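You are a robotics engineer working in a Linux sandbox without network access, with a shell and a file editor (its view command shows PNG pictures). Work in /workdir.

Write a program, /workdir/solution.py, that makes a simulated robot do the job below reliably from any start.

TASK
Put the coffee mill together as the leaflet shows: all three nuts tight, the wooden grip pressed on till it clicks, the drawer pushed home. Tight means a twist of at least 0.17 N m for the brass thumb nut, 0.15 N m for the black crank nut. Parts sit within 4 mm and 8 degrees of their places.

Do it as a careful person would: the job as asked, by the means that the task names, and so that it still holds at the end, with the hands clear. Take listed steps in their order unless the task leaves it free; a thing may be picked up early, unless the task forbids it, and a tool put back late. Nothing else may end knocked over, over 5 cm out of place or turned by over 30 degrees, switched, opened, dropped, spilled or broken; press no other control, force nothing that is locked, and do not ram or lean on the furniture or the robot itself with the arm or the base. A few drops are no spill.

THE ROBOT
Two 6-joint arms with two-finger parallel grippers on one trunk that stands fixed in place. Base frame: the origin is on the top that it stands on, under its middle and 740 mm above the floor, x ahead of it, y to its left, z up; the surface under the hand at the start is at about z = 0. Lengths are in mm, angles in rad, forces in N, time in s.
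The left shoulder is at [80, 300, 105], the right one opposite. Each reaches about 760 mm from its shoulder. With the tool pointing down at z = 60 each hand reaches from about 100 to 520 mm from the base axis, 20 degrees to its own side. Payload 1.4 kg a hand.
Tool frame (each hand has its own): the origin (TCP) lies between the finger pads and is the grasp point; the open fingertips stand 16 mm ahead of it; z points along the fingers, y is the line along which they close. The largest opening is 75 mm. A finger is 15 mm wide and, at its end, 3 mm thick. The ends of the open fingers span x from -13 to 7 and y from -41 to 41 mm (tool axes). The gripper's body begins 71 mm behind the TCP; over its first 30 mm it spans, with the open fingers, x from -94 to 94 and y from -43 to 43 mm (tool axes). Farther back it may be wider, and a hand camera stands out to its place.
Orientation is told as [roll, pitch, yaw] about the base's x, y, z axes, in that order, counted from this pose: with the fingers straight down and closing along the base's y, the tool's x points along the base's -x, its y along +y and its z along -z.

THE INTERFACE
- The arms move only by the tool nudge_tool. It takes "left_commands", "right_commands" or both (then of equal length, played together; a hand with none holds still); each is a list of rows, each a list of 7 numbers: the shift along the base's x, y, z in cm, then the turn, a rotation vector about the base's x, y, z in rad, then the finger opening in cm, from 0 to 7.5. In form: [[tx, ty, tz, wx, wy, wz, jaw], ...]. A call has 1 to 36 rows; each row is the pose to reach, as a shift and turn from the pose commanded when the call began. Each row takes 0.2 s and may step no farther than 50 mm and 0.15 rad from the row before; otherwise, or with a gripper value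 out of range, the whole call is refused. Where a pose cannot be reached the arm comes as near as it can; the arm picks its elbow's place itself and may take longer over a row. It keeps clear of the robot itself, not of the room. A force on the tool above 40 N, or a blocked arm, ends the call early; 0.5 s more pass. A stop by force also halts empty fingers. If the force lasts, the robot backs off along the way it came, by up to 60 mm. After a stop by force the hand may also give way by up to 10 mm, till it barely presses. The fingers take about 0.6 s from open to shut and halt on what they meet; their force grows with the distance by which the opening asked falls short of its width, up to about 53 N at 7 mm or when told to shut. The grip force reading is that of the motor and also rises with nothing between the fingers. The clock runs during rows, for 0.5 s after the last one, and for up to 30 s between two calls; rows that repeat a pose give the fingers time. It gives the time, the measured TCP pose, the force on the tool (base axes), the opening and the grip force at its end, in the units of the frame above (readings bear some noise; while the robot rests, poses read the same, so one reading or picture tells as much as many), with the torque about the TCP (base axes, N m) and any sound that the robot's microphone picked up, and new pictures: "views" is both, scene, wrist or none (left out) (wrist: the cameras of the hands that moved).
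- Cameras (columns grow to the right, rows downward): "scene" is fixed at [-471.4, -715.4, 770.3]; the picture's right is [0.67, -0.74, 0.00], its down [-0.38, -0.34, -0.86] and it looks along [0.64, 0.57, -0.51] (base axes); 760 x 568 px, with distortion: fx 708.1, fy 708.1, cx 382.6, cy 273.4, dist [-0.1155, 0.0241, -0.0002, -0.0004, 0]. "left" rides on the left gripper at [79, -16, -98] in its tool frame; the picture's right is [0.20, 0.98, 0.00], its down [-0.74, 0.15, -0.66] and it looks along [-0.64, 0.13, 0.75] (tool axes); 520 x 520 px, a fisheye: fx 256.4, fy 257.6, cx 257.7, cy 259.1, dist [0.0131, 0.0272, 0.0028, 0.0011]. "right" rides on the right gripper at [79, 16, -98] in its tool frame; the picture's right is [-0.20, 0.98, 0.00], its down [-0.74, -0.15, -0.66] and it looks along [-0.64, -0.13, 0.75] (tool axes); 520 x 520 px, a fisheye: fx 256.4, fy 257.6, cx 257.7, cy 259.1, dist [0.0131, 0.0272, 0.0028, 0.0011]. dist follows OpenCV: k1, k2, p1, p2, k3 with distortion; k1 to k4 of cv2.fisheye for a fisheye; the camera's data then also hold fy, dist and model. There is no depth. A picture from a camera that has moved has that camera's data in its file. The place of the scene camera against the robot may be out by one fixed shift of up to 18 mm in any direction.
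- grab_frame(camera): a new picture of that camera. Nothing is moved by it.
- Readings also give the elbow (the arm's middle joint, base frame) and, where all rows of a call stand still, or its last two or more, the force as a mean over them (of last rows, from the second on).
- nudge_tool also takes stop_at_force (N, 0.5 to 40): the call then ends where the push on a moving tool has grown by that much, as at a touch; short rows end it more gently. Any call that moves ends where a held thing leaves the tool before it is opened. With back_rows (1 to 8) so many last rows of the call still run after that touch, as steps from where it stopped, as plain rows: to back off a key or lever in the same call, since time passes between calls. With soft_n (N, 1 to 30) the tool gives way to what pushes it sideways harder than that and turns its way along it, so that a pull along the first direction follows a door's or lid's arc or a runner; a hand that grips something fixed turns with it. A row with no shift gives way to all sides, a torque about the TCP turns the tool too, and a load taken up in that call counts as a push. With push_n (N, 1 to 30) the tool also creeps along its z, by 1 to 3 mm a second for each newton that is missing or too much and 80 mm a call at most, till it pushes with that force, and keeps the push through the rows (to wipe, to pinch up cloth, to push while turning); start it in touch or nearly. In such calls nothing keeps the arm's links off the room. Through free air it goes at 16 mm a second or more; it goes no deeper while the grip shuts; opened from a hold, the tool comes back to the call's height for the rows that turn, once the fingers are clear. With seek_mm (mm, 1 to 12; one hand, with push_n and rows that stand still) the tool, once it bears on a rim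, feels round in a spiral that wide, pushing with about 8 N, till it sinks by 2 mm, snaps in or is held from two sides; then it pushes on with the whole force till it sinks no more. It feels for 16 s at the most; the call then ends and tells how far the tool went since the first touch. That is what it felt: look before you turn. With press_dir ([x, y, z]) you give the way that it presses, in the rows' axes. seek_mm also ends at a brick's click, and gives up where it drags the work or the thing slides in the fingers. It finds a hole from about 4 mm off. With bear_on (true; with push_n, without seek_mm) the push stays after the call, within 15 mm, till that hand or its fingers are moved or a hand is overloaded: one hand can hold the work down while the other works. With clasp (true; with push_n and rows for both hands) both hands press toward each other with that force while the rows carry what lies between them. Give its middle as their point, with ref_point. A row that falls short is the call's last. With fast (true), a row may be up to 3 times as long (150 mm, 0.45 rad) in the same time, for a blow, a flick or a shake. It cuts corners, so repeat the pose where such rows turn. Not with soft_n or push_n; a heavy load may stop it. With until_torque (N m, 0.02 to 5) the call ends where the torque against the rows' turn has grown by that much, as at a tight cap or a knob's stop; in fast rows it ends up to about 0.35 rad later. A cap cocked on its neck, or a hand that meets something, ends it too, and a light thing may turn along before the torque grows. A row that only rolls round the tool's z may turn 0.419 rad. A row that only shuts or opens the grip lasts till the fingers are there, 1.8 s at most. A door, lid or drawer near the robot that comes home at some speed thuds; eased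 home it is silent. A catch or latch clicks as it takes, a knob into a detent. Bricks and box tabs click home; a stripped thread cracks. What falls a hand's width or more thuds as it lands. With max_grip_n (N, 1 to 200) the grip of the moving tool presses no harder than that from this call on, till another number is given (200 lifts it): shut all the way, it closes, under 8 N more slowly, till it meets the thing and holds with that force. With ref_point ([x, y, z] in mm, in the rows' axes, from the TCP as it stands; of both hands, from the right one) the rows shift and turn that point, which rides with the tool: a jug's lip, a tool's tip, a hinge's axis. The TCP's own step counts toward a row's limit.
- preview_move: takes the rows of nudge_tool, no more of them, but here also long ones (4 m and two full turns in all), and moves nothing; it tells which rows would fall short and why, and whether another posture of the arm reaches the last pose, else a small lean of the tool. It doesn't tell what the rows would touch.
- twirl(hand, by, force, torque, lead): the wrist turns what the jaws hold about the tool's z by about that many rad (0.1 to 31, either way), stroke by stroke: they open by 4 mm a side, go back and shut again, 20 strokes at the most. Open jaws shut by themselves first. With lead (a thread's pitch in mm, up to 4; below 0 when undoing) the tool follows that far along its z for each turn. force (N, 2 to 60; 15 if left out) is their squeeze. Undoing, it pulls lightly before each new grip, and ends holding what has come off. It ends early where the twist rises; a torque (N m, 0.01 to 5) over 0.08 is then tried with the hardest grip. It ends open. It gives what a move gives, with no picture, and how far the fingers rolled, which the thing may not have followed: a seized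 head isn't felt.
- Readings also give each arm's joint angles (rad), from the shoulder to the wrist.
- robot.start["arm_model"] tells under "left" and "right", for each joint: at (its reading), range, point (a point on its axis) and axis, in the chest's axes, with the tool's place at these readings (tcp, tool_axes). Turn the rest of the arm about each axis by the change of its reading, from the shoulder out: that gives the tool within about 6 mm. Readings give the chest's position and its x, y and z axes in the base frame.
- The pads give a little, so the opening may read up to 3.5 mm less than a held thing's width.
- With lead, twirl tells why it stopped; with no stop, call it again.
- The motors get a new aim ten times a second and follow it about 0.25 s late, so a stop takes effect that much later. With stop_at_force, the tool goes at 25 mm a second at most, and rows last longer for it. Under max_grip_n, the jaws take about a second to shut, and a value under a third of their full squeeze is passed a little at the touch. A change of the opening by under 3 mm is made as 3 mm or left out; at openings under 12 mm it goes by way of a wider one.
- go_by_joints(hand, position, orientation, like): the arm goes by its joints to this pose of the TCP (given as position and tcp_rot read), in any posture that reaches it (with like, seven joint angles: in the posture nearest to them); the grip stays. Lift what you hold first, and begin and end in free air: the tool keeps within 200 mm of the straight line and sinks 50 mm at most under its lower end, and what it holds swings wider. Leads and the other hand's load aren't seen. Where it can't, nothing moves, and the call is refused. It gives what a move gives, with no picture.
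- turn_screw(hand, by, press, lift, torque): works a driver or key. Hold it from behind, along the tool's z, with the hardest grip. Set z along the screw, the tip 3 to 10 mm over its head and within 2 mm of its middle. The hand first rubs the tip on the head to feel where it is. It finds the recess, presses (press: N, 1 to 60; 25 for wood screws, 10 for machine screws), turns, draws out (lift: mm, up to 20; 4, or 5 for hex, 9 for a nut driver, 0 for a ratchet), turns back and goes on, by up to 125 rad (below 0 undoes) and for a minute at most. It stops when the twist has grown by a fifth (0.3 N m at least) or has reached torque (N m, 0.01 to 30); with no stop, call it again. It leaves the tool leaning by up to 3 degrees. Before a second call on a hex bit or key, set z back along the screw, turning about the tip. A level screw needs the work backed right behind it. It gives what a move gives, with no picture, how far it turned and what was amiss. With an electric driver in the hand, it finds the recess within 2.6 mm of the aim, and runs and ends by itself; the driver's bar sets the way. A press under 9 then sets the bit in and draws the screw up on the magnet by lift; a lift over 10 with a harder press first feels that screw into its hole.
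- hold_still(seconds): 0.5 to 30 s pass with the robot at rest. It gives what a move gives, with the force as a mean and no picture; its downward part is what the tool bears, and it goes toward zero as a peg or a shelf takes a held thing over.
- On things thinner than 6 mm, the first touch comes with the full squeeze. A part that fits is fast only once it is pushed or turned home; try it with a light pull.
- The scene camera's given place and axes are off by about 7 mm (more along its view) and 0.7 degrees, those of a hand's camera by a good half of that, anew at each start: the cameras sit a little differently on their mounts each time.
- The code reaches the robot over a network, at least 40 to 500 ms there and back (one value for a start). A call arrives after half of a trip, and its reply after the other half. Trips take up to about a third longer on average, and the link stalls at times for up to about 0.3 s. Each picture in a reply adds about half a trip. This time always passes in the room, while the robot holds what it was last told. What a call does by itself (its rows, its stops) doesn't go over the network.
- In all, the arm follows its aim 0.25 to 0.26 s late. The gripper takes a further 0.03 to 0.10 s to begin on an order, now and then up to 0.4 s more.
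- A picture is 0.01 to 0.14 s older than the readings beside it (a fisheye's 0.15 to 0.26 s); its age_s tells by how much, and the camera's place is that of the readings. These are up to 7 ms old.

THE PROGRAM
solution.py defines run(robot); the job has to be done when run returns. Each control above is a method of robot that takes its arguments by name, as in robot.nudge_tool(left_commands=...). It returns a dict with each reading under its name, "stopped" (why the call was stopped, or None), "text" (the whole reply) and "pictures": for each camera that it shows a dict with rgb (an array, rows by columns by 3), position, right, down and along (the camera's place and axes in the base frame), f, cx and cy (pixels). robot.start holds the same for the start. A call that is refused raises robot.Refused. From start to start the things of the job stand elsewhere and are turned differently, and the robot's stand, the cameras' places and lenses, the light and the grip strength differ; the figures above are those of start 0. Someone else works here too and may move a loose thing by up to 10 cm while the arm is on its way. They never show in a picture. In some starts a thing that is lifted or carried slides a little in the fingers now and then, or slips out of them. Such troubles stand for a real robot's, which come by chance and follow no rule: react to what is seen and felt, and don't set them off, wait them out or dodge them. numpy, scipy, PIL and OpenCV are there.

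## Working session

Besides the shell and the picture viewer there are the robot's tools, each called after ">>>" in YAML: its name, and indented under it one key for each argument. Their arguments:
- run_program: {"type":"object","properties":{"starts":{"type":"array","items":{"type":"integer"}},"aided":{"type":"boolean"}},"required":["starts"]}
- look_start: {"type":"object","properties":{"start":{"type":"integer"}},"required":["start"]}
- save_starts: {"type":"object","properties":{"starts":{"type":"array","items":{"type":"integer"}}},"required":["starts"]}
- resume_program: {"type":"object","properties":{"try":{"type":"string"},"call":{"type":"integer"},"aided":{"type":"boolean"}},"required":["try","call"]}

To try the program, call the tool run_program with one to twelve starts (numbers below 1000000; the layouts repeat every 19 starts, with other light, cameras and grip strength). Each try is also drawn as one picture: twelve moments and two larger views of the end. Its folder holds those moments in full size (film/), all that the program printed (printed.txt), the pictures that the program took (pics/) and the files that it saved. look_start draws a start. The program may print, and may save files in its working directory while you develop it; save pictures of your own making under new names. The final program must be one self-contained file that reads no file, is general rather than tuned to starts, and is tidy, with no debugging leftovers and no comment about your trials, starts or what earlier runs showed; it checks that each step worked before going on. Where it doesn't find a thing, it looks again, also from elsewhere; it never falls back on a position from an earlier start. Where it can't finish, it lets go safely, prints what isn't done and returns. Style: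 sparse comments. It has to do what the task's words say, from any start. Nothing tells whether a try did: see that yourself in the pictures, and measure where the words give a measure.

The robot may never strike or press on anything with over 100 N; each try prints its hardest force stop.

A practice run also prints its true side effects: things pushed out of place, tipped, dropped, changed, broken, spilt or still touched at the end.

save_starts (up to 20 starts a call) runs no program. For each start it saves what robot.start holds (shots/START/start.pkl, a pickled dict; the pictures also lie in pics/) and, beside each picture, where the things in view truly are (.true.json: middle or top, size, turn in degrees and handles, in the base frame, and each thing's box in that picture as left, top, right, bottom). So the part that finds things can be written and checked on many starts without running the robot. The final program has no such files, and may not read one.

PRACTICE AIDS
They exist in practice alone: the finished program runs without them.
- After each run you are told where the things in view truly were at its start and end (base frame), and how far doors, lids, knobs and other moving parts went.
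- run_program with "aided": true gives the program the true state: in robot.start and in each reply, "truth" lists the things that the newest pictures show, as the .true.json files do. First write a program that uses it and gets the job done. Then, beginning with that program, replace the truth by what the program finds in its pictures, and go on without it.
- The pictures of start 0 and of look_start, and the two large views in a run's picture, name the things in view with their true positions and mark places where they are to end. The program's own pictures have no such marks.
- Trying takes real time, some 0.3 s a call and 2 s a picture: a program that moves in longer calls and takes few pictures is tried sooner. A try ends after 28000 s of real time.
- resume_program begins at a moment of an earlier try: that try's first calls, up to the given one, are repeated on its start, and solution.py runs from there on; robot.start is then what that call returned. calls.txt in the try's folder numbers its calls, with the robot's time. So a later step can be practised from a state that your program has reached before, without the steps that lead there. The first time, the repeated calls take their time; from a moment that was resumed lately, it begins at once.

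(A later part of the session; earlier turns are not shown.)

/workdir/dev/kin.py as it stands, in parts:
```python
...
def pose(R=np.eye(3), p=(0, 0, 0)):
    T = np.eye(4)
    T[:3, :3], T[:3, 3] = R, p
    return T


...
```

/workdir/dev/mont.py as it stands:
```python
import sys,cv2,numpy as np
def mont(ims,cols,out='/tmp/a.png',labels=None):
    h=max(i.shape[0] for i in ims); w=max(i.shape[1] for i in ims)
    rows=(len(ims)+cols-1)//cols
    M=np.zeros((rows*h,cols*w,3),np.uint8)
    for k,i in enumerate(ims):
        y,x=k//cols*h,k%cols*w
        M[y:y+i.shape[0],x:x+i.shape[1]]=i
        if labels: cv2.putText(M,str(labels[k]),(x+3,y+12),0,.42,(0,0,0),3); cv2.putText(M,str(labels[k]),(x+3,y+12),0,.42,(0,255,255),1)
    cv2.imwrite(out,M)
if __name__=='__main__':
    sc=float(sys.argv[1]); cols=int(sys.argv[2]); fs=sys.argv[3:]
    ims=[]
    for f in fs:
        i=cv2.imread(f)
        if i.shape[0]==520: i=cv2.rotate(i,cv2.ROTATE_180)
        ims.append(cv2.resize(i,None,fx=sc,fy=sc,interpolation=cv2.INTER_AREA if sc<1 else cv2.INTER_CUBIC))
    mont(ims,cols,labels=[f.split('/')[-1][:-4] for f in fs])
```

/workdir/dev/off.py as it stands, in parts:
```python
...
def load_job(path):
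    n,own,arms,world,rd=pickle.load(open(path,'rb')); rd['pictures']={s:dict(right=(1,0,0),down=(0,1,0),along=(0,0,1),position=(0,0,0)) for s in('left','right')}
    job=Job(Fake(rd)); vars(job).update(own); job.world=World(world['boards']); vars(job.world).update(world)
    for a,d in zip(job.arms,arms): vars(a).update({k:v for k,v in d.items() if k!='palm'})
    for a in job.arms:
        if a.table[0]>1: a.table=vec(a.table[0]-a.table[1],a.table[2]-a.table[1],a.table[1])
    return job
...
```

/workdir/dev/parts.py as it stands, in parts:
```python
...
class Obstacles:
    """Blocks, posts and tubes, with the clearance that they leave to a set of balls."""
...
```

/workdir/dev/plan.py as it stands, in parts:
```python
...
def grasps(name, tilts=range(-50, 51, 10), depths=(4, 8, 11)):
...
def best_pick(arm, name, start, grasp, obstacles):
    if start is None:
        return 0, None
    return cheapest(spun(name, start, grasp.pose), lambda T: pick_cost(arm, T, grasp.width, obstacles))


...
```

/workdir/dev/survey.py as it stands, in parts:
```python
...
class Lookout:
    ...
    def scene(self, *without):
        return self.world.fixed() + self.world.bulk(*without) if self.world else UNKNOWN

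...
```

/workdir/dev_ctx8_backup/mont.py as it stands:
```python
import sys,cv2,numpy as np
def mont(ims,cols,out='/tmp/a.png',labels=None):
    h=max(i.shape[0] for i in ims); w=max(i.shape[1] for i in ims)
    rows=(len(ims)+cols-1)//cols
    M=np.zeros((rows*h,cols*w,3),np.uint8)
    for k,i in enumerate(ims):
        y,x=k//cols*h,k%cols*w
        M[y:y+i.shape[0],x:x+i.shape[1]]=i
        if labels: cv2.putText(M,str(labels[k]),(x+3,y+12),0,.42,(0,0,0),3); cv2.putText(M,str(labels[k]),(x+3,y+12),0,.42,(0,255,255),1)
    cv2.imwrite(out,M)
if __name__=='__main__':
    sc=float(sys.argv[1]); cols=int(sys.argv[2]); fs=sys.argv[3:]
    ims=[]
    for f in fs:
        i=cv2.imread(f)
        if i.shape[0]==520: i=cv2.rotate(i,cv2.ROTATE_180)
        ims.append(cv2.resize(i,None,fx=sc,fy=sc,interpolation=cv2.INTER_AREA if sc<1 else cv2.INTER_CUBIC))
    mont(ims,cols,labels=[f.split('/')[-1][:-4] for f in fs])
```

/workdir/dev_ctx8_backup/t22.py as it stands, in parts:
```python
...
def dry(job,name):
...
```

```bash
cd /workdir/dev; for n in 174 176; do sed -n '/===== 6 bush/,/===== 7/p' ../runs/053_start$n/log.txt | grep -v " obs \|checkpoint\|HELD\|cross\|slipped" | sed 's/\.00//g; s/  */ /g' | cut -c1-150 | head -62; echo; done
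```

```text
[261] ===== 6 bush
[264] guesses spindle [2.16 2.15 2.1 ][118.9 107.6 41.6]
[264] spindle top [4.14 2.84] [([269 70 118] [62 173] -165 0) ([270 71 49] [0 97] -94 0)]
[265] locate bush [(0 0.55 2.84 2.84) (63 0.42 1.80 1.80) (180 0.31 0.85 0.85) (90 0.26 0.51 0.51)] [([185 -182 17] [8 25] -90 0)]
[265] plan bush left 3.12 20.54 20 [-2.67 0. 21.54]
[271] gripped bush 22.10 23.90 [ 0.95 -0.74 -1.4 ][-0.3 -0. 0. ]
[271] in hand [ 2.46 0.5 -2.61][-1.2 0.8 0.6] -0.30
[273] at mill 0.60
[274] watch right [-129.65 -231.63 -0.64] [ 0.75 -0.57 -0.34]
[275] at [ 3.18 5.42 50.52] 0.59 [-0.80 1.30 0.90] [([274 75 185] [176 194] -58 2)]
[276] peck 47 [4.26 2.91] [ 6.67 0.29 46.17] None
[277] sink 46.17 45.71 None
[278] at [ 8.34 -0.31 46.82] 2.26 [0.60 0 12] [([278 70 181] [172 190] -58 2)]
[279] peck 47 [2.22 4.52] [ 1.91 4.51 47.07] None
[280] at [ 1.85 4.25 46.83] 0.48 [0.50 0.20 9.70] [([272 74 181] [173 190] -58 1)]
[281] peck 47 [3.42 3.85] [ 3.73 4.36 46.73] None
[283] at [ 3.21 3.11 46.52] 0.68 [-0.40 0.30 11] [([273 73 181] [173 190] -58 1)]
[284] peck 47 [4.02 3.85] [ 4.21 4.4 46.87] None
[285] at [ 4.37 4.13 46.54] 0.62 [0.10 0.30 9.30] [([274 74 181] [173 190] -58 1)]
[286] peck 47 [2.9 4.33] [ 1.91 5.54 42.24] None
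[288] at [ 2.28 6.07 38.76] 0.37 [-2.50 3.20 -2.30] [([272 76 174] [165 183] -58 2)]
[290] at [ 2.79 5.98 40.69] 0.33 [-1 1.20 -1.60] [([272 76 176] [167 185] -58 2)]
[292] at [ 2.8 5.68 38.58] 0.10 [-2.20 1.80 -0.60] [([272 76 174] [165 183] -58 2)]
[294] at [ 2.56 6.05 41.34] 0.14 [-1.20 2.10 -1.80] [([272 76 176] [167 185] -58 2)]
[296] at [ 2.36 5.78 38.72] 0.19 [-1.90 2.90 -1] [([272 76 174] [165 183] -58 2)]
[298] at [ 2.24 5.8 42.39] 0.80 [-2 1.80 -2.90] [([271 76 177] [168 186] -58 2)]
[300] at [ 1.45 6.4 38.69] 0.19 [-1.80 2.40 0] [([271 77 174] [165 183] -58 1)]
[302] at [ 1.19 6.53 41.71] 0.67 [-1.90 0.50 -2.40] [([271 77 177] [168 186] -58 2)]
[304] at [ 0.68 7.01 38.72] 0.35 [-2.20 2.30 -0.90] [([270 77 174] [165 183] -58 2)]
[306] at [ 0.4 7.13 41.95] 0.75 [-1.80 1.50 -1.80] [([270 78 177] [168 186] -58 2)]
[306] TROUBLE the bush does not go down
[312] put down bush [-0.57 -0.11 0.49][-0.1 0.1 0.2] 0.48
[320] guesses spindle [2.36 2.31 2.31][ 28.9 -44.4 -48.4]
[320] spindle top [ 4.91 -5.06] [([271 68 118] [61 174] -165 3) ([270 71 49] [0 97] -94 0)]
[322] locate bush [(0 0.68 3.37 3.37) (63 0.41 1.66 1.66) (90 0.30 0.92 0.92) (180 0.27 0.61 0.61)] [([350 272 17] [8 25] -15 0)]
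[322] plan bush left 2.24 20 20 [-2.67 0. 21.54]
[326] gripped bush 22.10 23.90 [-0.16 -0.52 -0.59][-0.2 -0.1 0.2]
[326] in hand [2.29 0.15 0.18][-0.4 0.4 -0. ] 0.12
[328] at mill 0.55
[329] watch right [-132.45 -230.6 4.5 ] [ 0.75 -0.55 -0.36]
[330] peck 47 [ 5.06 -5.18] [ 3.92 -6. 45.45] None
[331] sink 45.45 42.77 None
[332] sink 42.77 41.45 None
[333] at [ 3.65 -5.12 31.09] 0.35 [-1.20 0.50 -0.80] [([273 65 166] [157 175] -57 1)]
[334] peck 25 [ 4.08 -4.17] [ 2.91 -4.63 23.23] None
[335] sink 23.23 20 None
[336] peck 9.50 [0. 0.] [-0.62 -0.71 7.88] None
[337] sink 7.88 5.55 None
[338] sink 5.55 5.36 None
[339] at [ 0.41 -0.83 5.7 ] 0.40 [-0.10 0 1.50] [([270 70 141] [132 149] -57 1)]
[342] check bush 0.80 [-0.77 0.05 0.36] 0.94 [([269 71 135] [126 143] -56 0)]
[342] ===== 7 cover

[326] ===== 6 bush
[330] guesses spindle [1.55 1.54 1.49][85.6 82.6 82.2]
[330] spindle top [-1.8 2.57] [([318 116 118] [62 173] -133 0) ([318 115 49] [0 97] -23 0)]
[331] locate bush [(0 0.47 1.69 1.69) (63 0.32 0.80 0.80) (180 0.22 0.14 0.14) (90 0.22 0.10 0.10)] [([233 -161 17] [8 25] 87 0)]
[331] plan bush right 3.05 32.03 30 [-3.48 0. 21.23]
[335] gripped bush 22.40 23.90 [-0.06 -0.13 -2.41][-0.6 0.2 -0.3]
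[335] in hand [-0.93 0.4 -2.6 ][-1. 0.3 0.4] -0.74
[337] at mill 0.60
[338] watch left [-220.1 152.05 5.34] [ 0.65 0.75 -0.15]
[339] peck 47 [-0.55 0.8 ] [-0.83 -1.51 41.49] None
[340] at [-3.57 -0.38 27.28] 1.34 [-1 -0.20 -1.50] [([315 115 162] [153 171] 73 2)]
[341] peck 25 [-0.44 0.64] [-0.25 -1.66 19.48] None
[342] peck 9.50 [0. 0.] [-1.5 -0.9 7.03] None
[343] sink 7.03 6.40 None
[344] at [-0.82 -0.26 8.11] 0.44 [1.80 3.60 6.10] [([317 115 142] [134 151] 73 1)]
[345] push on 9.50 [0. 0.] [-1.46 0.14 7.57] None
[346] at [-0.83 -0.21 8.07] 0.47 [1.50 1.20 6.80] [([317 115 142] [134 151] 73 1)]
[347] peck 9.50 [0. 0.] [-0.79 -1.09 8.49] None
[348] sink 8.49 8.38 None
[350] at [ 0.06 -1.46 8.21] 0.24 [1.10 1.50 6.50] [([318 114 142] [134 151] 73 1)]
[351] peck 9.50 [0.6 0. ] [-0.79 -1.08 8.36] None
[352] sink 8.36 8.16 None
[353] at [-0.37 -1.67 8.27] 0.37 [0.70 -0.10 5.30] [([317 113 142] [134 151] 73 1)]
[354] peck 9.50 [-0.52 0.48] [-1.58 0.1 8.59] None
[355] sink 8.59 8.29 None
[356] at [-1.98 0.62 8.01] 0.39 [-2.60 -4.60 0.20] [([316 116 142] [133 151] 73 1)]
[357] push on 9.50 [0. 0.] [ 0.44 -0.06 7.9 ] None
[359] at [-1.27 1.26 8.01] 0.22 [-0.10 2.50 6.70] [([316 116 142] [134 151] 73 1)]
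[360] peck 9.50 [0.57 0.74] [ 0.83 -1.56 8.35] None
[361] sink 8.35 8.12 None
[362] at [ 0.6 -0.94 8.06] 0.06 [1.20 2.80 6.70] [([318 114 142] [134 151] 72 1)]
[363] push on 9.50 [0. 0.] [-0.3 -0.01 8.06] None
[364] at [ 0.63 -0.93 8.05] 0.10 [0.90 0.80 4.70] [([318 114 142] [134 151] 72 1)]
[365] peck 9.50 [ 0.97 -0.62] [-0.61 -1.44 8.44] None
[366] sink 8.44 8.21 None
[368] at [ 0.13 -1.75 8.16] 0.06 [2.30 3 6.30] [([318 113 142] [134 151] 72 1)]
[369] push on 9.50 [0. 0.] [-0.25 -1.44 8.05] None
[370] at [ 0.15 -1.75 8.17] 0.07 [1.20 1 6.10] [([318 113 142] [134 151] 72 1)]
[371] peck 9.50 [-0.63 -1.22] [-0.61 -1.55 8.56] None
[372] sink 8.56 8.23 None
[373] at [-0.36 -1.85 8.21] 0.27 [2.50 1.70 7.40] [([317 113 142] [134 151] 72 0)]
[374] peck 9.50 [1.39 0.51] [ 1.92 -1.71 8.53] None
[375] sink 8.53 8.20 None
[377] at [ 0.17 -1.05 8.22] 0.14 [1.10 1.30 7.30] [([318 114 142] [134 151] 72 1)]
[378] peck 9.50 [-1.47 0.61] [-2.17 -0.9 8.59] None
[379] sink 8.59 8.36 None
[380] at [-0.45 -1.73 8.19] 0.14 [1.10 2.10 6.80] [([317 113 142] [134 151] 72 1)]
[381] push on 9.50 [-0.51 1.17] [0.89 0.79 7.46] None
[382] at [0.96 0.75 8.12] 0.29 [-1.60 -2.80 3.70] [([319 116 142] [134 151] 72 0)]
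[383] peck 9.50 [0.03 2.9 ] [0.14 0.74 9.16] None
[385] at [-0.38 1.11 7.98] 0.24 [1 2.20 6.30] [([318 116 142] [133 151] 72 1)]
[386] push on 9.50 [-0.51 1.17] [-0.54 1.13 7.73] None
[387] at [0.02 0.91 7.96] 0.35 [1.20 2.10 6.80] [([318 116 142] [134 151] 72 1)]
[388] peck 9.50 [1.47 0.73] [ 0.8 -1.43 8.15] None
[389] sink 8.15 7.92 None
[390] at [-0.87 -0.36 8.07] 0.12 [1.70 2.50 7.10] [([317 115 142] [134 151] 73 1)]
[391] push on 9.50 [0.92 1.13] [0.68 0.52 7.3 ] None
[393] at [-0.04 0.91 7.89] 0.32 [-1.20 -0.20 9.40] [([318 116 142] [134 151] 73 0)]
[393] TROUBLE the bush does not go down
[399] put down bush [0.94 1.94 1.24][ 0.3 -0.1 -0.2] 0.35
[407] guesses spindle [2.03 1.98 1.91][109.3 108.2 107.4]
[407] spindle top [ 0.3 -0.68] [([318 115 118] [62 173] -133 0) ([318 115 49] [0 97] -23 0)]
```

```bash
cd /workdir/dev; for d in ../runs/048_start* ../runs/051_start* ../runs/053_start*; do grep -h -B1 "spindle top" $d/log.txt | grep -v "^--" | paste - - | sed 's/\.00//g; s/  */ /g; s/guesses spindle//; s/\]\[[^]]*\]/]/; s/\[6[0-9] 17[0-9]\]//; s/\[0 97\].*//; s/\[[0-9]*\] spindle top//' | sed "s/^/$(basename $d | cut -c10-) /" | awk '{c=$2; gsub(/[\[\]]/,"",c); if (c+0>200) print}'; done
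```

```text
152 [286]  [1.57 1.56 1.42]	 [1.28 3.4 ] [([285 28 118]  -156 0) ([285 27 49] 
153 [293]  [1.27 1.25 1.16]	 [0.08 2.24] [([248 121 118]  179 0) ([248 120 49] 
154 [271]  [0.83 0.83 0.74]	 [4.08 2.93] [([261 121 118]  -165 0) ([260 120 49] 
155 [278]  [1.88 1.79 1.78]	 [1.21 1.98] [([269 72 118]  -166 0) ([269 71 49] 
156 [285]  [1.24 0.9 0.74]	 [3.77 2.16] [([332 137 118]  -135 0) ([332 137 49] 
157 [321]  [1.33 1.28 1.17]	 [-3.8 5.46] [([318 115 118]  -141 0) ([318 115 49] 
157 [363]  [1.38 1.27 1.24]	 [1.66 0.27] [([318 115 118]  -141 0) ([318 115 49] 
158 [267]  [2.42 2.42 2.35]	 [2.09 1.64] [([280 89 118]  -153 0) ([280 89 49] 
159 [326]  [1.09 1.05 0.99]	 [ 1.73 -0.89] [([310 170 118]  -144 0) ([310 170 49] 
160 [295]  [1.6 1.58 1.56]	 [1.43 2.48] [([273 130 118]  -135 0) ([273 130 49] 
161 [334]  [0.51 0.47 0.43]	 [1.97 0.37] [([209 122 118]  160 0) ([209 122 49] 
162 [344]  [1.7 1.64 1.63]	 [0.72 1.76] [([311 -30 118]  -108 0) ([310 -30 49] 
163 [327]  [2.66 2.57 2.54]	 [0.98 0.94] [([301 64 118]  -159 0) ([301 64 49] 
164 [279]  [2.93 2.92 2.88]	 [2.05 0.71] [([272 174 118]  -166 0) ([273 174 49] 
165 [341]  [0.72 0.54 0.51]	 [ 2.83 -0.26] [([320 124 118]  -139 0) ([320 124 49] 
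166 [336]  [1.06 0.96 0.95]	 [1.82 1.4 ] [([259 75 118]  -165 0) ([259 75 49] 
167 [317]  [2.37 2.33 2.32]	 [0.92 0.25] [([350 15 118]  -129 0) ([350 15 49] 
168 [311]  [1.65 1.48 1.43]	 [2.3 1.54] [([260 120 118]  -172 0) ([260 120 49] 
169 [296]  [1.54 1.53 1.49]	 [-0.82 2.04] [([230 70 118]  -160 0) ([230 70 49] 
170 [292]  [-0.07 -0.08 -0.11]	 [-5.32 -0.12] [([279 137 118]  -147 0) ([280 136 49] 
170 [335]  [1.6 1.54 0.92]	 [4.99 3.54] [([281 139 118]  -147 3) ([280 136 49] 
180 [397]  [0.88 0.76 0.62]	 [1.63 0.55] [([208 124 118]  159 0) ([208 124 49] 
171 [273]  [1.73 1.66 1.66]	 [2.9 0.92] [([284 27 118]  -158 0) ([285 27 49] 
172 [301]  [1.78 1.76 1.62]	 [2.95 0.6 ] [([248 121 118]  169 0) ([248 121 49] 
173 [270]  [1.39 1.38 1.35]	 [3.02 2.7 ] [([260 121 118]  -170 0) ([260 120 49] 
174 [264]  [2.16 2.15 2.1 ]	 [4.14 2.84] [([269 70 118]  -165 0) ([270 71 49] 
174 [320]  [2.36 2.31 2.31]	 [ 4.91 -5.06] [([271 68 118]  -165 3) ([270 71 49] 
175 [280]  [1.89 1.86 1.81]	 [2.83 1.19] [([331 137 118]  -138 0) ([331 137 49] 
176 [330]  [1.55 1.54 1.49]	 [-1.8 2.57] [([318 116 118]  -133 0) ([318 115 49] 
176 [407]  [2.03 1.98 1.91]	 [ 0.3 -0.68] [([318 115 118]  -133 0) ([318 115 49] 
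177 [282]  [0.9 0.85 0.83]	 [1. 2.06] [([281 89 118]  -163 0) ([280 89 49] 
178 [304]  [2.18 2.17 2.09]	 [1.94 0.68] [([310 170 118]  -146 0) ([310 170 49] 
179 [300]  [1.72 1.7 1.65]	 [1.7 1.14] [([273 130 118]  -139 0) ([273 130 49] 
185 [303]  [2.2 2.14 2.07]	 [1.13 2.23] [([259 75 118]  -163 0) ([259 75 49] 
```

```bash
cd /workdir/dev; R=../runs/053_start174; ls $R/o026*; cat t51.py; cat view.py | sed -n '/^def fit/,$p'
```

```text
../runs/053_start174/o0261_obs.pkl
../runs/053_start174/o0261_obs_nut2.png
../runs/053_start174/o0262_obs.pkl
../runs/053_start174/o0262_obs_hopper.png
../runs/053_start174/o0264_find.pkl
../runs/053_start174/o0264_find_spindle.png
../runs/053_start174/o0264_obs.pkl
../runs/053_start174/o0264_obs_hopper.png
../runs/053_start174/o0265_locate.pkl
../runs/053_start174/o0265_locate_bush.png
../runs/053_start174/o0265_obs.pkl
../runs/053_start174/o0265_obs_hopper.png
../runs/053_start174/o0268_obs.pkl
../runs/053_start174/o0268_obs_bush.png
"""overlay for any run incl. resumed: t51 RUN call.."""
from rp import *
run='../runs/'+sys.argv[1]; ims=[]
files=sorted((f for f in glob.glob(run+'/pics/*.json') if 'true' not in f and 'scene' not in f),key=lambda f:int(os.path.basename(f).split('_')[0]))
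calls=[int(l.split()[0]) for l in open(run+'/trace.txt') if "'views': 'wrist'" in l]
F=dict(zip(calls[::-1],files[::-1]))
def any_view(call):
    side,q,gap,C,mount,things,held=pickle.load(open(f'{run}/o{call:04d}_obs.pkl','rb')); f=F[call]
    d=json.load(open(f)); d['rgb']=cv2.imread(f[:-5]+'.png')[...,::-1]
    v=View(d,C); v.mask_hand(mount,gap); v.balance(vec(-0.2,-0.165,4.83)); return v,things
if __name__=='__main__':
    for call in map(int,sys.argv[2:]):
        v,things=any_view(call)
        ims.append(draw(v,[(SHAPES[kind(n)],T) for n,T in things.items()],size=1000,gamma=0.7)[180:])
    ims+=[0*ims[0]]*(len(ims)%2); cv2.imwrite('/tmp/a.png',np.vstack([np.hstack(ims[k:k+2]) for k in range(0,len(ims),2)]))
def fit(items, poses, prior, x=None, reaches=(7, 4, 2, 2)):
    """Edge fit of the (view, shape) items; poses(x) gives their poses in the cameras' frames."""
    prior = np.asarray(prior, float)
    info = np.diag(prior ** -2.0) if prior.ndim == 1 else np.linalg.inv(prior)
    n = len(info)
    x = np.zeros(n) if x is None else np.array(x, float)
    H, score, seen = info, np.zeros(len(items)), np.zeros(len(items), int)
    for reach in reaches:
        Ts, nudged = poses(x), [poses(x + 1e-4 * e) for e in np.eye(n)]
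        J, found, owner, weight = [], [], [], []
        for k, (view, shape) in enumerate(items):
            others = [(s, T) for (v, s), T in zip(items, Ts) if v is view]
            line = view.outline(shape, Ts[k], others)
            dT = np.array([U[k][:3] for U in nudged])
            uv = view.lens.project(line.points @ dT[:, :, :3].transpose(0, 2, 1) + dT[:, None, :, 3])
            J.append(((uv - line.uv) * line.normal).sum(-1).T / 1e-4)
            found.append(view.peaks(line, reach))
            owner.append(np.full(len(line.uv), k))
            weight.append(np.where(line.kind == 2, 1.0, 0.4))
        J, owner, weight = np.vstack(J), np.concatenate(owner), np.concatenate(weight)
        place, quality = (np.vstack(a) for a in zip(*found))
        dx = np.zeros(n)
        for width in np.geomspace(max(reach / 1.6, 1.0), max(reach / 4, 0.7), 8):
            target, w, _ = match(place, quality, J @ dx, width)
            w = w * weight / (2.5 * width ** 2)
            H = info + J.T @ (J * w[:, None])
            dx = np.linalg.solve(H, J.T @ (w * target) - info @ x)
        x = x + dx
        support = np.minimum(match(place, quality, J @ dx, 0.8)[2], 1)
        seen = np.bincount(owner, minlength=len(items))
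        score = np.bincount(owner, support * weight, len(items)) / (np.bincount(owner, weight, len(items)) + 1e-6)
    return Fit(x, np.linalg.inv(H), score, seen)
```

```bash
cd /workdir/dev; for d in ../runs/048_start* ../runs/051_start* ../runs/053_start*; do grep -h -B1 "spindle top" $d/log.txt | grep -v "^--" | paste - - | sed 's/\.00//g; s/  */ /g; s/guesses spindle//; s/\]\[[^]]*\]/]/; s/\[6[0-9] 17[0-9]\]//; s/\[0 97\].*//; s/\[[0-9]*\] spindle top//' | sed "s/^/$(basename $d | cut -c10-) /" | awk '{c=$2; gsub(/[\[\]]/,"",c); if (c+0<200) print}'; done; sed -n '/===== 8 crank/,/===== 9/p' ../runs/053_start172/log.txt | grep -v " obs \|checkpoint\|HELD\|cross\|slipped" | sed 's/\.00//g; s/  */ /g' | cut -c1-150 | head -70
```

```text
152 [57]  [6.17 6.11 6.09 5.97 5.97 5.96]	 [ 0.88 -1.15] [([285 27 118]  -156 0) ([285 27 49] 
153 [57]  [4.83 4.8 4.79 4.76 4.71 4.71]	 [-0.22 1.5 ] [([248 120 118]  179 0) ([248 120 49] 
154 [60]  [3.77 3.72 3.71 3.63 3.58 2.93]	 [ 4.87 -1.92] [([260 120 118]  -165 0) ([260 120 49] 
155 [60]  [6.54 6.45 6.23 6.11 6.06 5.96]	 [1.31 0.63] [([269 72 118]  -167 0) ([269 71 49] 
156 [59]  [3.09 2.86 2.68]	 [4.24 0.28] [([331 137 118]  -135 0) ([331 137 49] 
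157 [58]  [5.01 4.87 4.87 4.64 4.64 4.63]	 [ 2.19 -0.85] [([318 115 118]  -141 1) ([319 115 49] 
158 [59]  [4.54 4.53 4.52 4.43 4.41 4.4 ]	 [ 2.28 -0.5 ] [([280 89 118]  -153 0) ([280 89 49] 
159 [104]  [4.62 4.56 4.45 4.43 4.4 4.39]	 [ 2.94 -0.71] [([310 170 118]  -144 0) ([310 170 49] 
160 [59]  [6.52 6.5 6.5 6.47 6.44 6.39]	 [ 0.39 -0.38] [([273 129 118]  -136 0) ([273 129 49] 
161 [59]  [5.03 5.03 4.95 4.86 4.85 4.83]	 [ 3.49 -0.15] [([209 121 118]  160 0) ([209 121 49] 
162 [64]  [6.73 6.73 6.65 6.5 6.43 6.31]	 [0.18 0.67] [([310 -30 118]  -109 0) ([310 -30 49] 
163 [58]  [6.54 6.52 6.48 6.44 6.41 6.39]	 [1.38 0.01] [([301 63 118]  -160 0) ([301 63 49] 
164 [60]  [5.32 5.28 5.23 5.15 5.06 5.04]	 [ 1.97 -0.38] [([272 174 118]  -166 0) ([273 174 49] 
165 [113]  [4.54 4.53 4.44 4.38 4.24 3.56]	 [-1.83 -1.39] [([320 124 118]  -139 0) ([320 124 49] 
166 [63]  [5.59 5.49 5.48 5.44 5.39 5.35]	 [ 2.8 -0.37] [([259 75 118]  -165 0) ([259 75 49] 
167 [58]  [3.64 3.63 3.57 3.55 3.52 3.47]	 [ 1.26 -3.41] [([350 15 118]  -129 0) ([350 15 49] 
168 [57]  [4.91 4.9 4.84 4.79 4.77 4.75]	 [ 3.06 -0.37] [([260 120 118]  -172 0) ([260 120 49] 
169 [59]  [5.9 5.89 5.82 5.74 5.73 5.72]	 [ 0.45 -0.43] [([230 70 118]  -160 0) ([230 70 49] 
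170 [58]  [4.17 4.08 4.06 4.04 4.04 2.32]	 [ 0.45 -2.49] [([280 136 118]  -147 0) ([280 136 49] 
180 [66]  [5.69 5.57 5.52 5.5 5.47 5.45]	 [ 1.84 -0.09] [([209 121 118]  161 0) ([209 121 49] 
171 [58]  [5.55 5.55 5.51 5.47 5.37 5.37]	 [ 2.19 -0.47] [([284 27 118]  -158 0) ([285 27 49] 
172 [60]  [5.69 5.65 5.56 5.5 5.46 5.44]	 [ 1.55 -1.71] [([248 120 118]  169 0) ([248 120 49] 
173 [58]  [4.63 4.63 4.55 4.51 4.47 4.42]	 [ 3.57 -0.73] [([260 120 118]  -171 0) ([260 120 49] 
174 [58]  [5.51 5.5 5.46 5.45 5.44 5.39]	 [ 1.48 -0.27] [([269 72 118]  -164 0) ([269 71 49] 
175 [58]  [5.08 5.03 4.89 4.71 4.54 4.41]	 [2.34 0.98] [([331 137 118]  -138 0) ([331 137 49] 
176 [61]  [3.75 3.56 3.45 3.38 3.36 3.32]	 [ 0.02 -2.93] [([319 115 118]  -134 0) ([319 115 49] 
177 [58]  [6.25 6.18 6.16 6.15 6.12 6.11]	 [0.85 1.55] [([281 88 118]  -163 0) ([280 89 49] 
178 [60]  [6.51 6.48 6.42 6.31 6.29 6.27]	 [2.22 0.27] [([310 170 118]  -147 0) ([310 170 49] 
178 [74]  [6.92 6.9 6.88 6.87 6.86 6.85]	 [1.79 0.21] [([310 170 118]  -147 0) ([310 170 49] 
179 [58]  [5.17 5.14 5.12 4.99 4.98 4.9 ]	 [ 2.33 -0.25] [([273 130 118]  -140 0) ([273 129 49] 
185 [59]  [6.02 5.89 5.87 5.82 5.78 5.76]	 [ 0.29 -0.79] [([259 75 118]  -163 0) ([259 75 49] 
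[340] ===== 8 crank
[342] locate crank [(0 0.50 3.97 3.97)] [([112 -136 18] [-4 40] -167 8)]
[342] plan crank left 4.71 10.15 20 [-2.67 0. 17.54]
[347] gripped crank 19.30 20 [ 0.87 -1.28 0.29][-0.4 -0. -0.2]
[347] in hand [-0.64 -0.21 1.91][ 0.8 -0.4 0.7] 0.15
[349] at mill 0.63
[350] watch right [ 21.73 -214.42 -0.2 ] [ 0.88 -0.05 -0.46]
[351] at [-2.3 4.21 27.3 ] 0.82 [0.90 -1.20 1.20] [([286 115 192] [178 207] -13 0)]
[352] peck 22 [0. 0.] [-2.04 2.51 21.54] None
[353] at [-1.56 1.36 22.08] 0.37 [-0.40 -1.40 6.80] [([286 112 188] [173 202] -14 1)]
[354] peck 22 [ 0.78 -0.68] [-0.73 2.08 22.19] None
[355] at [-0.63 2.11 22.04] 0.26 [-0.60 -0.60 9.80] [([287 113 188] [173 202] -14 0)]
[356] peck 22 [ 1.09 -1.73] [-1.26 -0.08 19.35] None
[357] sink 19.35 17.72 None
[358] sink 17.72 14.99 None
[359] sink 14.99 9.82 None
[361] at [-2.58 0.6 9.92] 1.27 [2.10 -1.60 1.50] [([286 111 174] [159 189] -14 1)]
[363] swung 8.39
[365] sink 8.61 8.07 None
[366] at [ 0.75 -0.59 8.16] 1.45 [-0.30 -0.30 11.60] [([230 82 173] [158 189] -115 2)]
[366] TROUBLE the crank does not drop onto the spindle's square
[370] put down crank [-1.28 -0.66 -0.02][-0.2 0.5 0. ] 0.47
[376] locate crank [(0 0.53 3.92 3.92)] [([423 427 13] [-4 30] 20 3)]
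[376] shift crank 0.09 -> left [420. 428.66 0. ] 0 3.29 0.09 0 0
[380] gripped crank 19.30 20 [-0.15 0.83 -0.23][ 0.3 0. -0.1]
[380] in hand [-0.01 -0.17 1.75][0.4 0.6 0.7] 0.32
[384] put down crank [-0.74 -1.27 -0.26][-0. -0.2 0. ] 0.76
[388] locate crank [(0 0.53 4.13 4.13)] [([423 426 13] [-4 30] 19 3)]
[388] shift crank 0.11 -> left [420. 428.66 0. ] 0 3.28 0.11 0 0
[392] gripped crank 19.30 20 [-0.97 -0.7 -1.71][ 0.2 0.2 -0.6]
[392] in hand [-1.98 0.2 0.9 ][-0.5 0.1 -0.2] 0.24
[396] put down crank [-1.04 -0.1 -0.72][-0.1 0.3 -0. ] 0.54
[400] locate crank [(0 0.55 4.26 4.26)] [([422 425 13] [-4 30] 20 3)]
[400] shift crank 0.35 -> left [420. 428.66 0. ] 0 3.22 0.35 0 0
[404] gripped crank 19.30 20 [-0.06 -0.31 -1.01][ 0.2 -0. 0. ]
[404] in hand [-0.81 0.14 1.34][-0.4 0.5 -0.1] 0.16
[408] put down crank [-1.3 0.12 -0.72][-0.1 0.3 0.1] 0.95
[412] locate crank [(0 0.53 4.03 4.03)] [([422 426 13] [-4 30] 20 3)]
[412] shift crank 0.20 -> left [420. 428.66 0. ] 0 3.26 0.20 0 0
[416] gripped crank 19.30 20 [ 0.69 0.53 -0.22][ 0.1 -0.1 0. ]
[416] in hand [ 0.17 -0.01 1.76][-0. 0.6 0.7] 0.21
[420] put down crank [-0.56 -0.05 -0.81][-0.1 0.2 -0.1] 0.85
[424] locate crank [(0 0.54 4.18 4.18)] [([424 426 13] [-4 30] 19 3)]
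[424] TROUBLE the crank lies where it cannot be taken
[427] locate crank [(0 0.76 8.49 8.49)] [([424 426 13] [-4 30] 19 3)]
[427] plan crank left 3.25 16.70 20 [-2.67 0. 17.54]
[431] gripped crank 19.60 20 [-0.33 -0.19 -0.5 ][ 0. 0.1 -0.1]
[431] in hand [-0.01 -0.08 0.13][ 0.2 0.2 -0.6] 0.21
[433] at mill 0.65
[434] watch right [ 22.01 -214.93 -0.99] [ 0.89 -0.07 -0.44]
[435] at [ 0.45 -0.03 28.75] 0.36 [2.10 -2.10 1.30] [([288 111 194] [179 209] -14 1)]
[436] peck 22 [0. 0.] [ 0.46 0.59 20.48] None
[437] sink 20.48 18.25 None
[438] sink 18.25 15.61 None
[439] sink 15.61 10.34 None
[440] sink 10.34 10.23 None
[441] at [-0.9 1.77 9.94] 0.23 [1.50 -1.70 0.40] [([286 113 176] [161 190] -14 0)]
[443] swung -1.69
[445] at [ 1.03 -1.04 -1.59] 1.27 [-2.30 1.30 2.10] [([231 83 165] [150 180] -114 1)]
[447] check crank 0.44 [-0.26 -0.51 0.63] 2.20 [([233 80 162] [143 180] -110 4)]
[447] ===== 9 washer
```

```bash
cd /workdir/dev; ls ../runs/053_start172/state_04*; cat > /tmp/t.py <<'E'
from t22 import *
job=load_job('../runs/053_start172/state_0424_trouble.pkl'); w=job.world; T=w.things['crank']; print(T.round(3)); print([a.barred for a in job.arms],[a.caution for a in job.arms], w.fitted.keys(), job.arms[1].drift.round(3))
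obstacles=Obstacles(job.scene('crank'))
for g in grasps('crank')[:40]:
    c,_=best_pick(job.arms[1],'crank',T,g,obstacles)
    if c: print(g.tilt,g.pose[:3,3].round(1),round(c,2))
print(dry(job,'crank'))
E
./py /tmp/t.py
```

```text
../runs/053_start172/state_0424_trouble.pkl
../runs/053_start172/state_0447_step9.pkl
../runs/053_start172/state_0463_step10.pkl
[[  0.94  -0.33  -0.   379.92]
 [  0.33   0.94  -0.   415.47]
 [  0.    -0.     1.    -4.16]
 [  0.     0.     0.     1.  ]]
[[], []] [0, 0] dict_keys(['ring', 'spindle', 'hopper', 'nut1', 'nut2', 'bush', 'cover']) [[ 1.   -0.    0.   -0.49]
 [ 0.    1.    0.   -0.73]
 [-0.   -0.    1.    0.5 ]
 [ 0.    0.    0.    1.  ]]
FAIL the crank lies where it cannot be taken 9s
```

```bash
cd /workdir/dev; ./lg 053_start177 200 560 590 | grep -v "checkpoint" | cut -c1-200 | head -20; sed -n '572,576p' ../runs/053_start177/trace.txt | cut -c1-260;  sed -n '/===== 9 wash/,/===== 10/p' ../runs/053_start173/log.txt | grep  " at \|hand\|check wa" | sed 's/\.00//g; s/  */ /g' | cut -c1-130; R=../runs/053_start177; python mont.py 1 3 $R/o057[0-5]_*grip.png
```

```text
[560] locate grip [(78 0.68 3.49 3.49) (54 0.40 1.47 1.47) (0 0.25 0.30 0.30)] [([126 -227 13] [-10 36] 34 78)]
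[560] shift grip 77.65 -> right [ 225. -133.06 8. ] None 13.87 19.53 0 77.65
[564] gripped grip 36.90 38.69 [-0.42 -0.14 -2.48][0. 0.3 0.3]
[564] in hand [-1.14 -0.04 -2.64][-0.6 -0.3 1.3] -0.31
[568] put down grip [-1.22 -0.61 0.35][0. 0.5 0.3] 76.84
[572] locate grip [(78 0.53 2.20 2.20) (54 0.33 0.88 0.88) (0 0.26 0.40 0.40)] [([225 -132 21] [1 41] 89 78)]
[572] plan grip right 4.91 27.02 51.37 [ 2.1 0. 27.72]
[575] TROUBLE the fingers met something on their way to the wooden grip
[579] guesses crank [4.21 4.21 4.19][ 3.1 -3.3 -19.3]
[581] locate grip [(78 0.54 2.23 2.23) (54 0.35 1.02 1.02) (0 0.24 0.25 0.25)] [([225 -132 21] [1 41] 89 78)]
[581] plan grip right 4.64 36.97 40.91 [ 1.42 0. 28.03]
[585] gripped grip 27 28.80 [1.23 0.26 0.5 ][-0.3 -0.3 -0. ]
[585] in hand [ 0.33 -0.18 1.3 ][0.2 0.2 0.3] -0.28
[587] at mill 0.57
[588] watch left [ 1.95 214.71 4.45] [ 0.05 0.13 -0.99]
[588] cross [0.47 0.69] [-1.66 -0.15 -0.29][-0.1 -3.2 -0.2] 0.78
[589] at [-2.3 1.75 19.95] 2.35 [-0.50 0.70 1.20] [([193 72 198] [178 218] -66 5)]
[590] peck 17 [0. 0.] [ 0.25 0.18 14.44] None
572 nudge_tool right (8, [3.04, 1.37, 2.77, 0.44, -0.32, -0.28, 7.5]) {'views': 'wrist'} [251.0, -123.7, 104.2] [1.6, 2.4, 1.2] [-0.06, 0.01, 0.02] 74.9 None {}
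573 nudge_tool right (11, [-5.57, -1.09, -4.6, -0.07, 0.09, -0.87, 6.48]) {'views': 'wrist'} [196.8, -130.8, 59.9] [-0.1, -0.6, 1.0] [0.06, 0.05, 0.01] 65.0 None {}
574 nudge_tool right (2, [0.84, 0.47, -1.86, 0.01, 0.01, 0.02, 4.28]) {'views': 'none', 'stop_at_force': 22} [202.9, -130.4, 40.9] [-1.0, 0.0, 0.9] [-0.02, 0.0, -0.04] 42.9 None {}
575 nudge_tool right (5, [0.86, -0.06, -1.8, -0.01, 0.0, 0.01, 4.28]) {'views': 'none', 'stop_at_force': 14} [208.2, -131.5, 26.4] [0.3, 0.7, 2.4] [0.1, 0.01, 0.03] 42.9 stopped in row 5 (right hand): the force on the tool changed by as much as was asked; the 
576 nudge_tool right (6, [-0.13, -0.23, 3.59, -0.0, 0.01, 0.01, 4.28]) {'views': 'none', 'stop_at_force': 20} [210.0, -131.6, 61.6] [-0.5, 1.9, -2.5] [0.0, -0.02, -0.03] 42.9 None {}
[336] in hand [-1.6 -0.01 2.21][0.1 0.1 0.3] -0.58
[338] at mill 0.54
[339] at [-2.29 -2.28 9.99] 1.04 [-0.80 -1.60 -1.90] [([257 116 177] [176 179] -29 1)]
[342] at [-1.54 0.69 8.39] 0.76 [1.20 3.20 6.70] [([257 118 174] [173 176] -29 0)]
[344] at [-1.35 0.82 8.43] 0.84 [-3.30 -3.70 2.40] [([257 118 174] [173 176] -29 1)]
[347] at [-0.08 -0.48 8.35] 0.88 [0.40 2.80 7.30] [([259 117 174] [173 176] -29 1)]
[349] at [-0.12 -0.15 8.34] 0.87 [1.50 1.70 8] [([259 117 174] [173 176] -29 1)]
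[352] at [-0.85 0.56 8.28] 1.24 [0.80 1.70 7.90] [([258 118 174] [173 176] -29 1)]
[354] at [-0.7 1.03 8.28] 0.90 [-2.60 -5.10 1.90] [([258 119 174] [173 176] -29 1)]
[357] at [-0.07 1.54 8.29] 0.83 [0.40 1.20 7.30] [([259 119 174] [173 176] -29 1)]
[359] at [0.1 1.92 8.19] 1.57 [1.30 2.30 7.90] [([259 119 174] [172 176] -29 2)]
[362] at [ 1.35 -2.78 8.31] 1.02 [0.80 1.10 7.80] [([260 115 174] [172 176] -30 2)]
[364] at [ 1.42 -0.96 8.18] 0.98 [-2.20 -5.80 4.10] [([260 117 174] [173 176] -30 2)]
[367] at [-3.76 -1.4 8.02] 1.08 [-0.10 0.40 9.40] [([255 116 174] [172 176] -30 2)]
[369] at [-2.15 0.51 8.21] 0.93 [-1 -1.30 7.90] [([257 118 174] [172 176] -29 2)]
[372] at [ 0.99 -0.5 8.18] 3.37 [0.60 1.10 8.50] [([259 117 174] [172 176] -30 3)]
[374] at [1.26 1.15 8.27] 0.71 [-2.80 -5.20 3.30] [([260 119 174] [173 176] -30 0)]
[377] at [1.7 3.14 3.34] 0.27 [-2.70 -5.50 -3] [([260 121 170] [168 171] -30 1)]
[380] check washer 0.42 [ 0.44 -0.08 -0.22] 3.46 [([261 121 164] [161 167] -30 5)]
```

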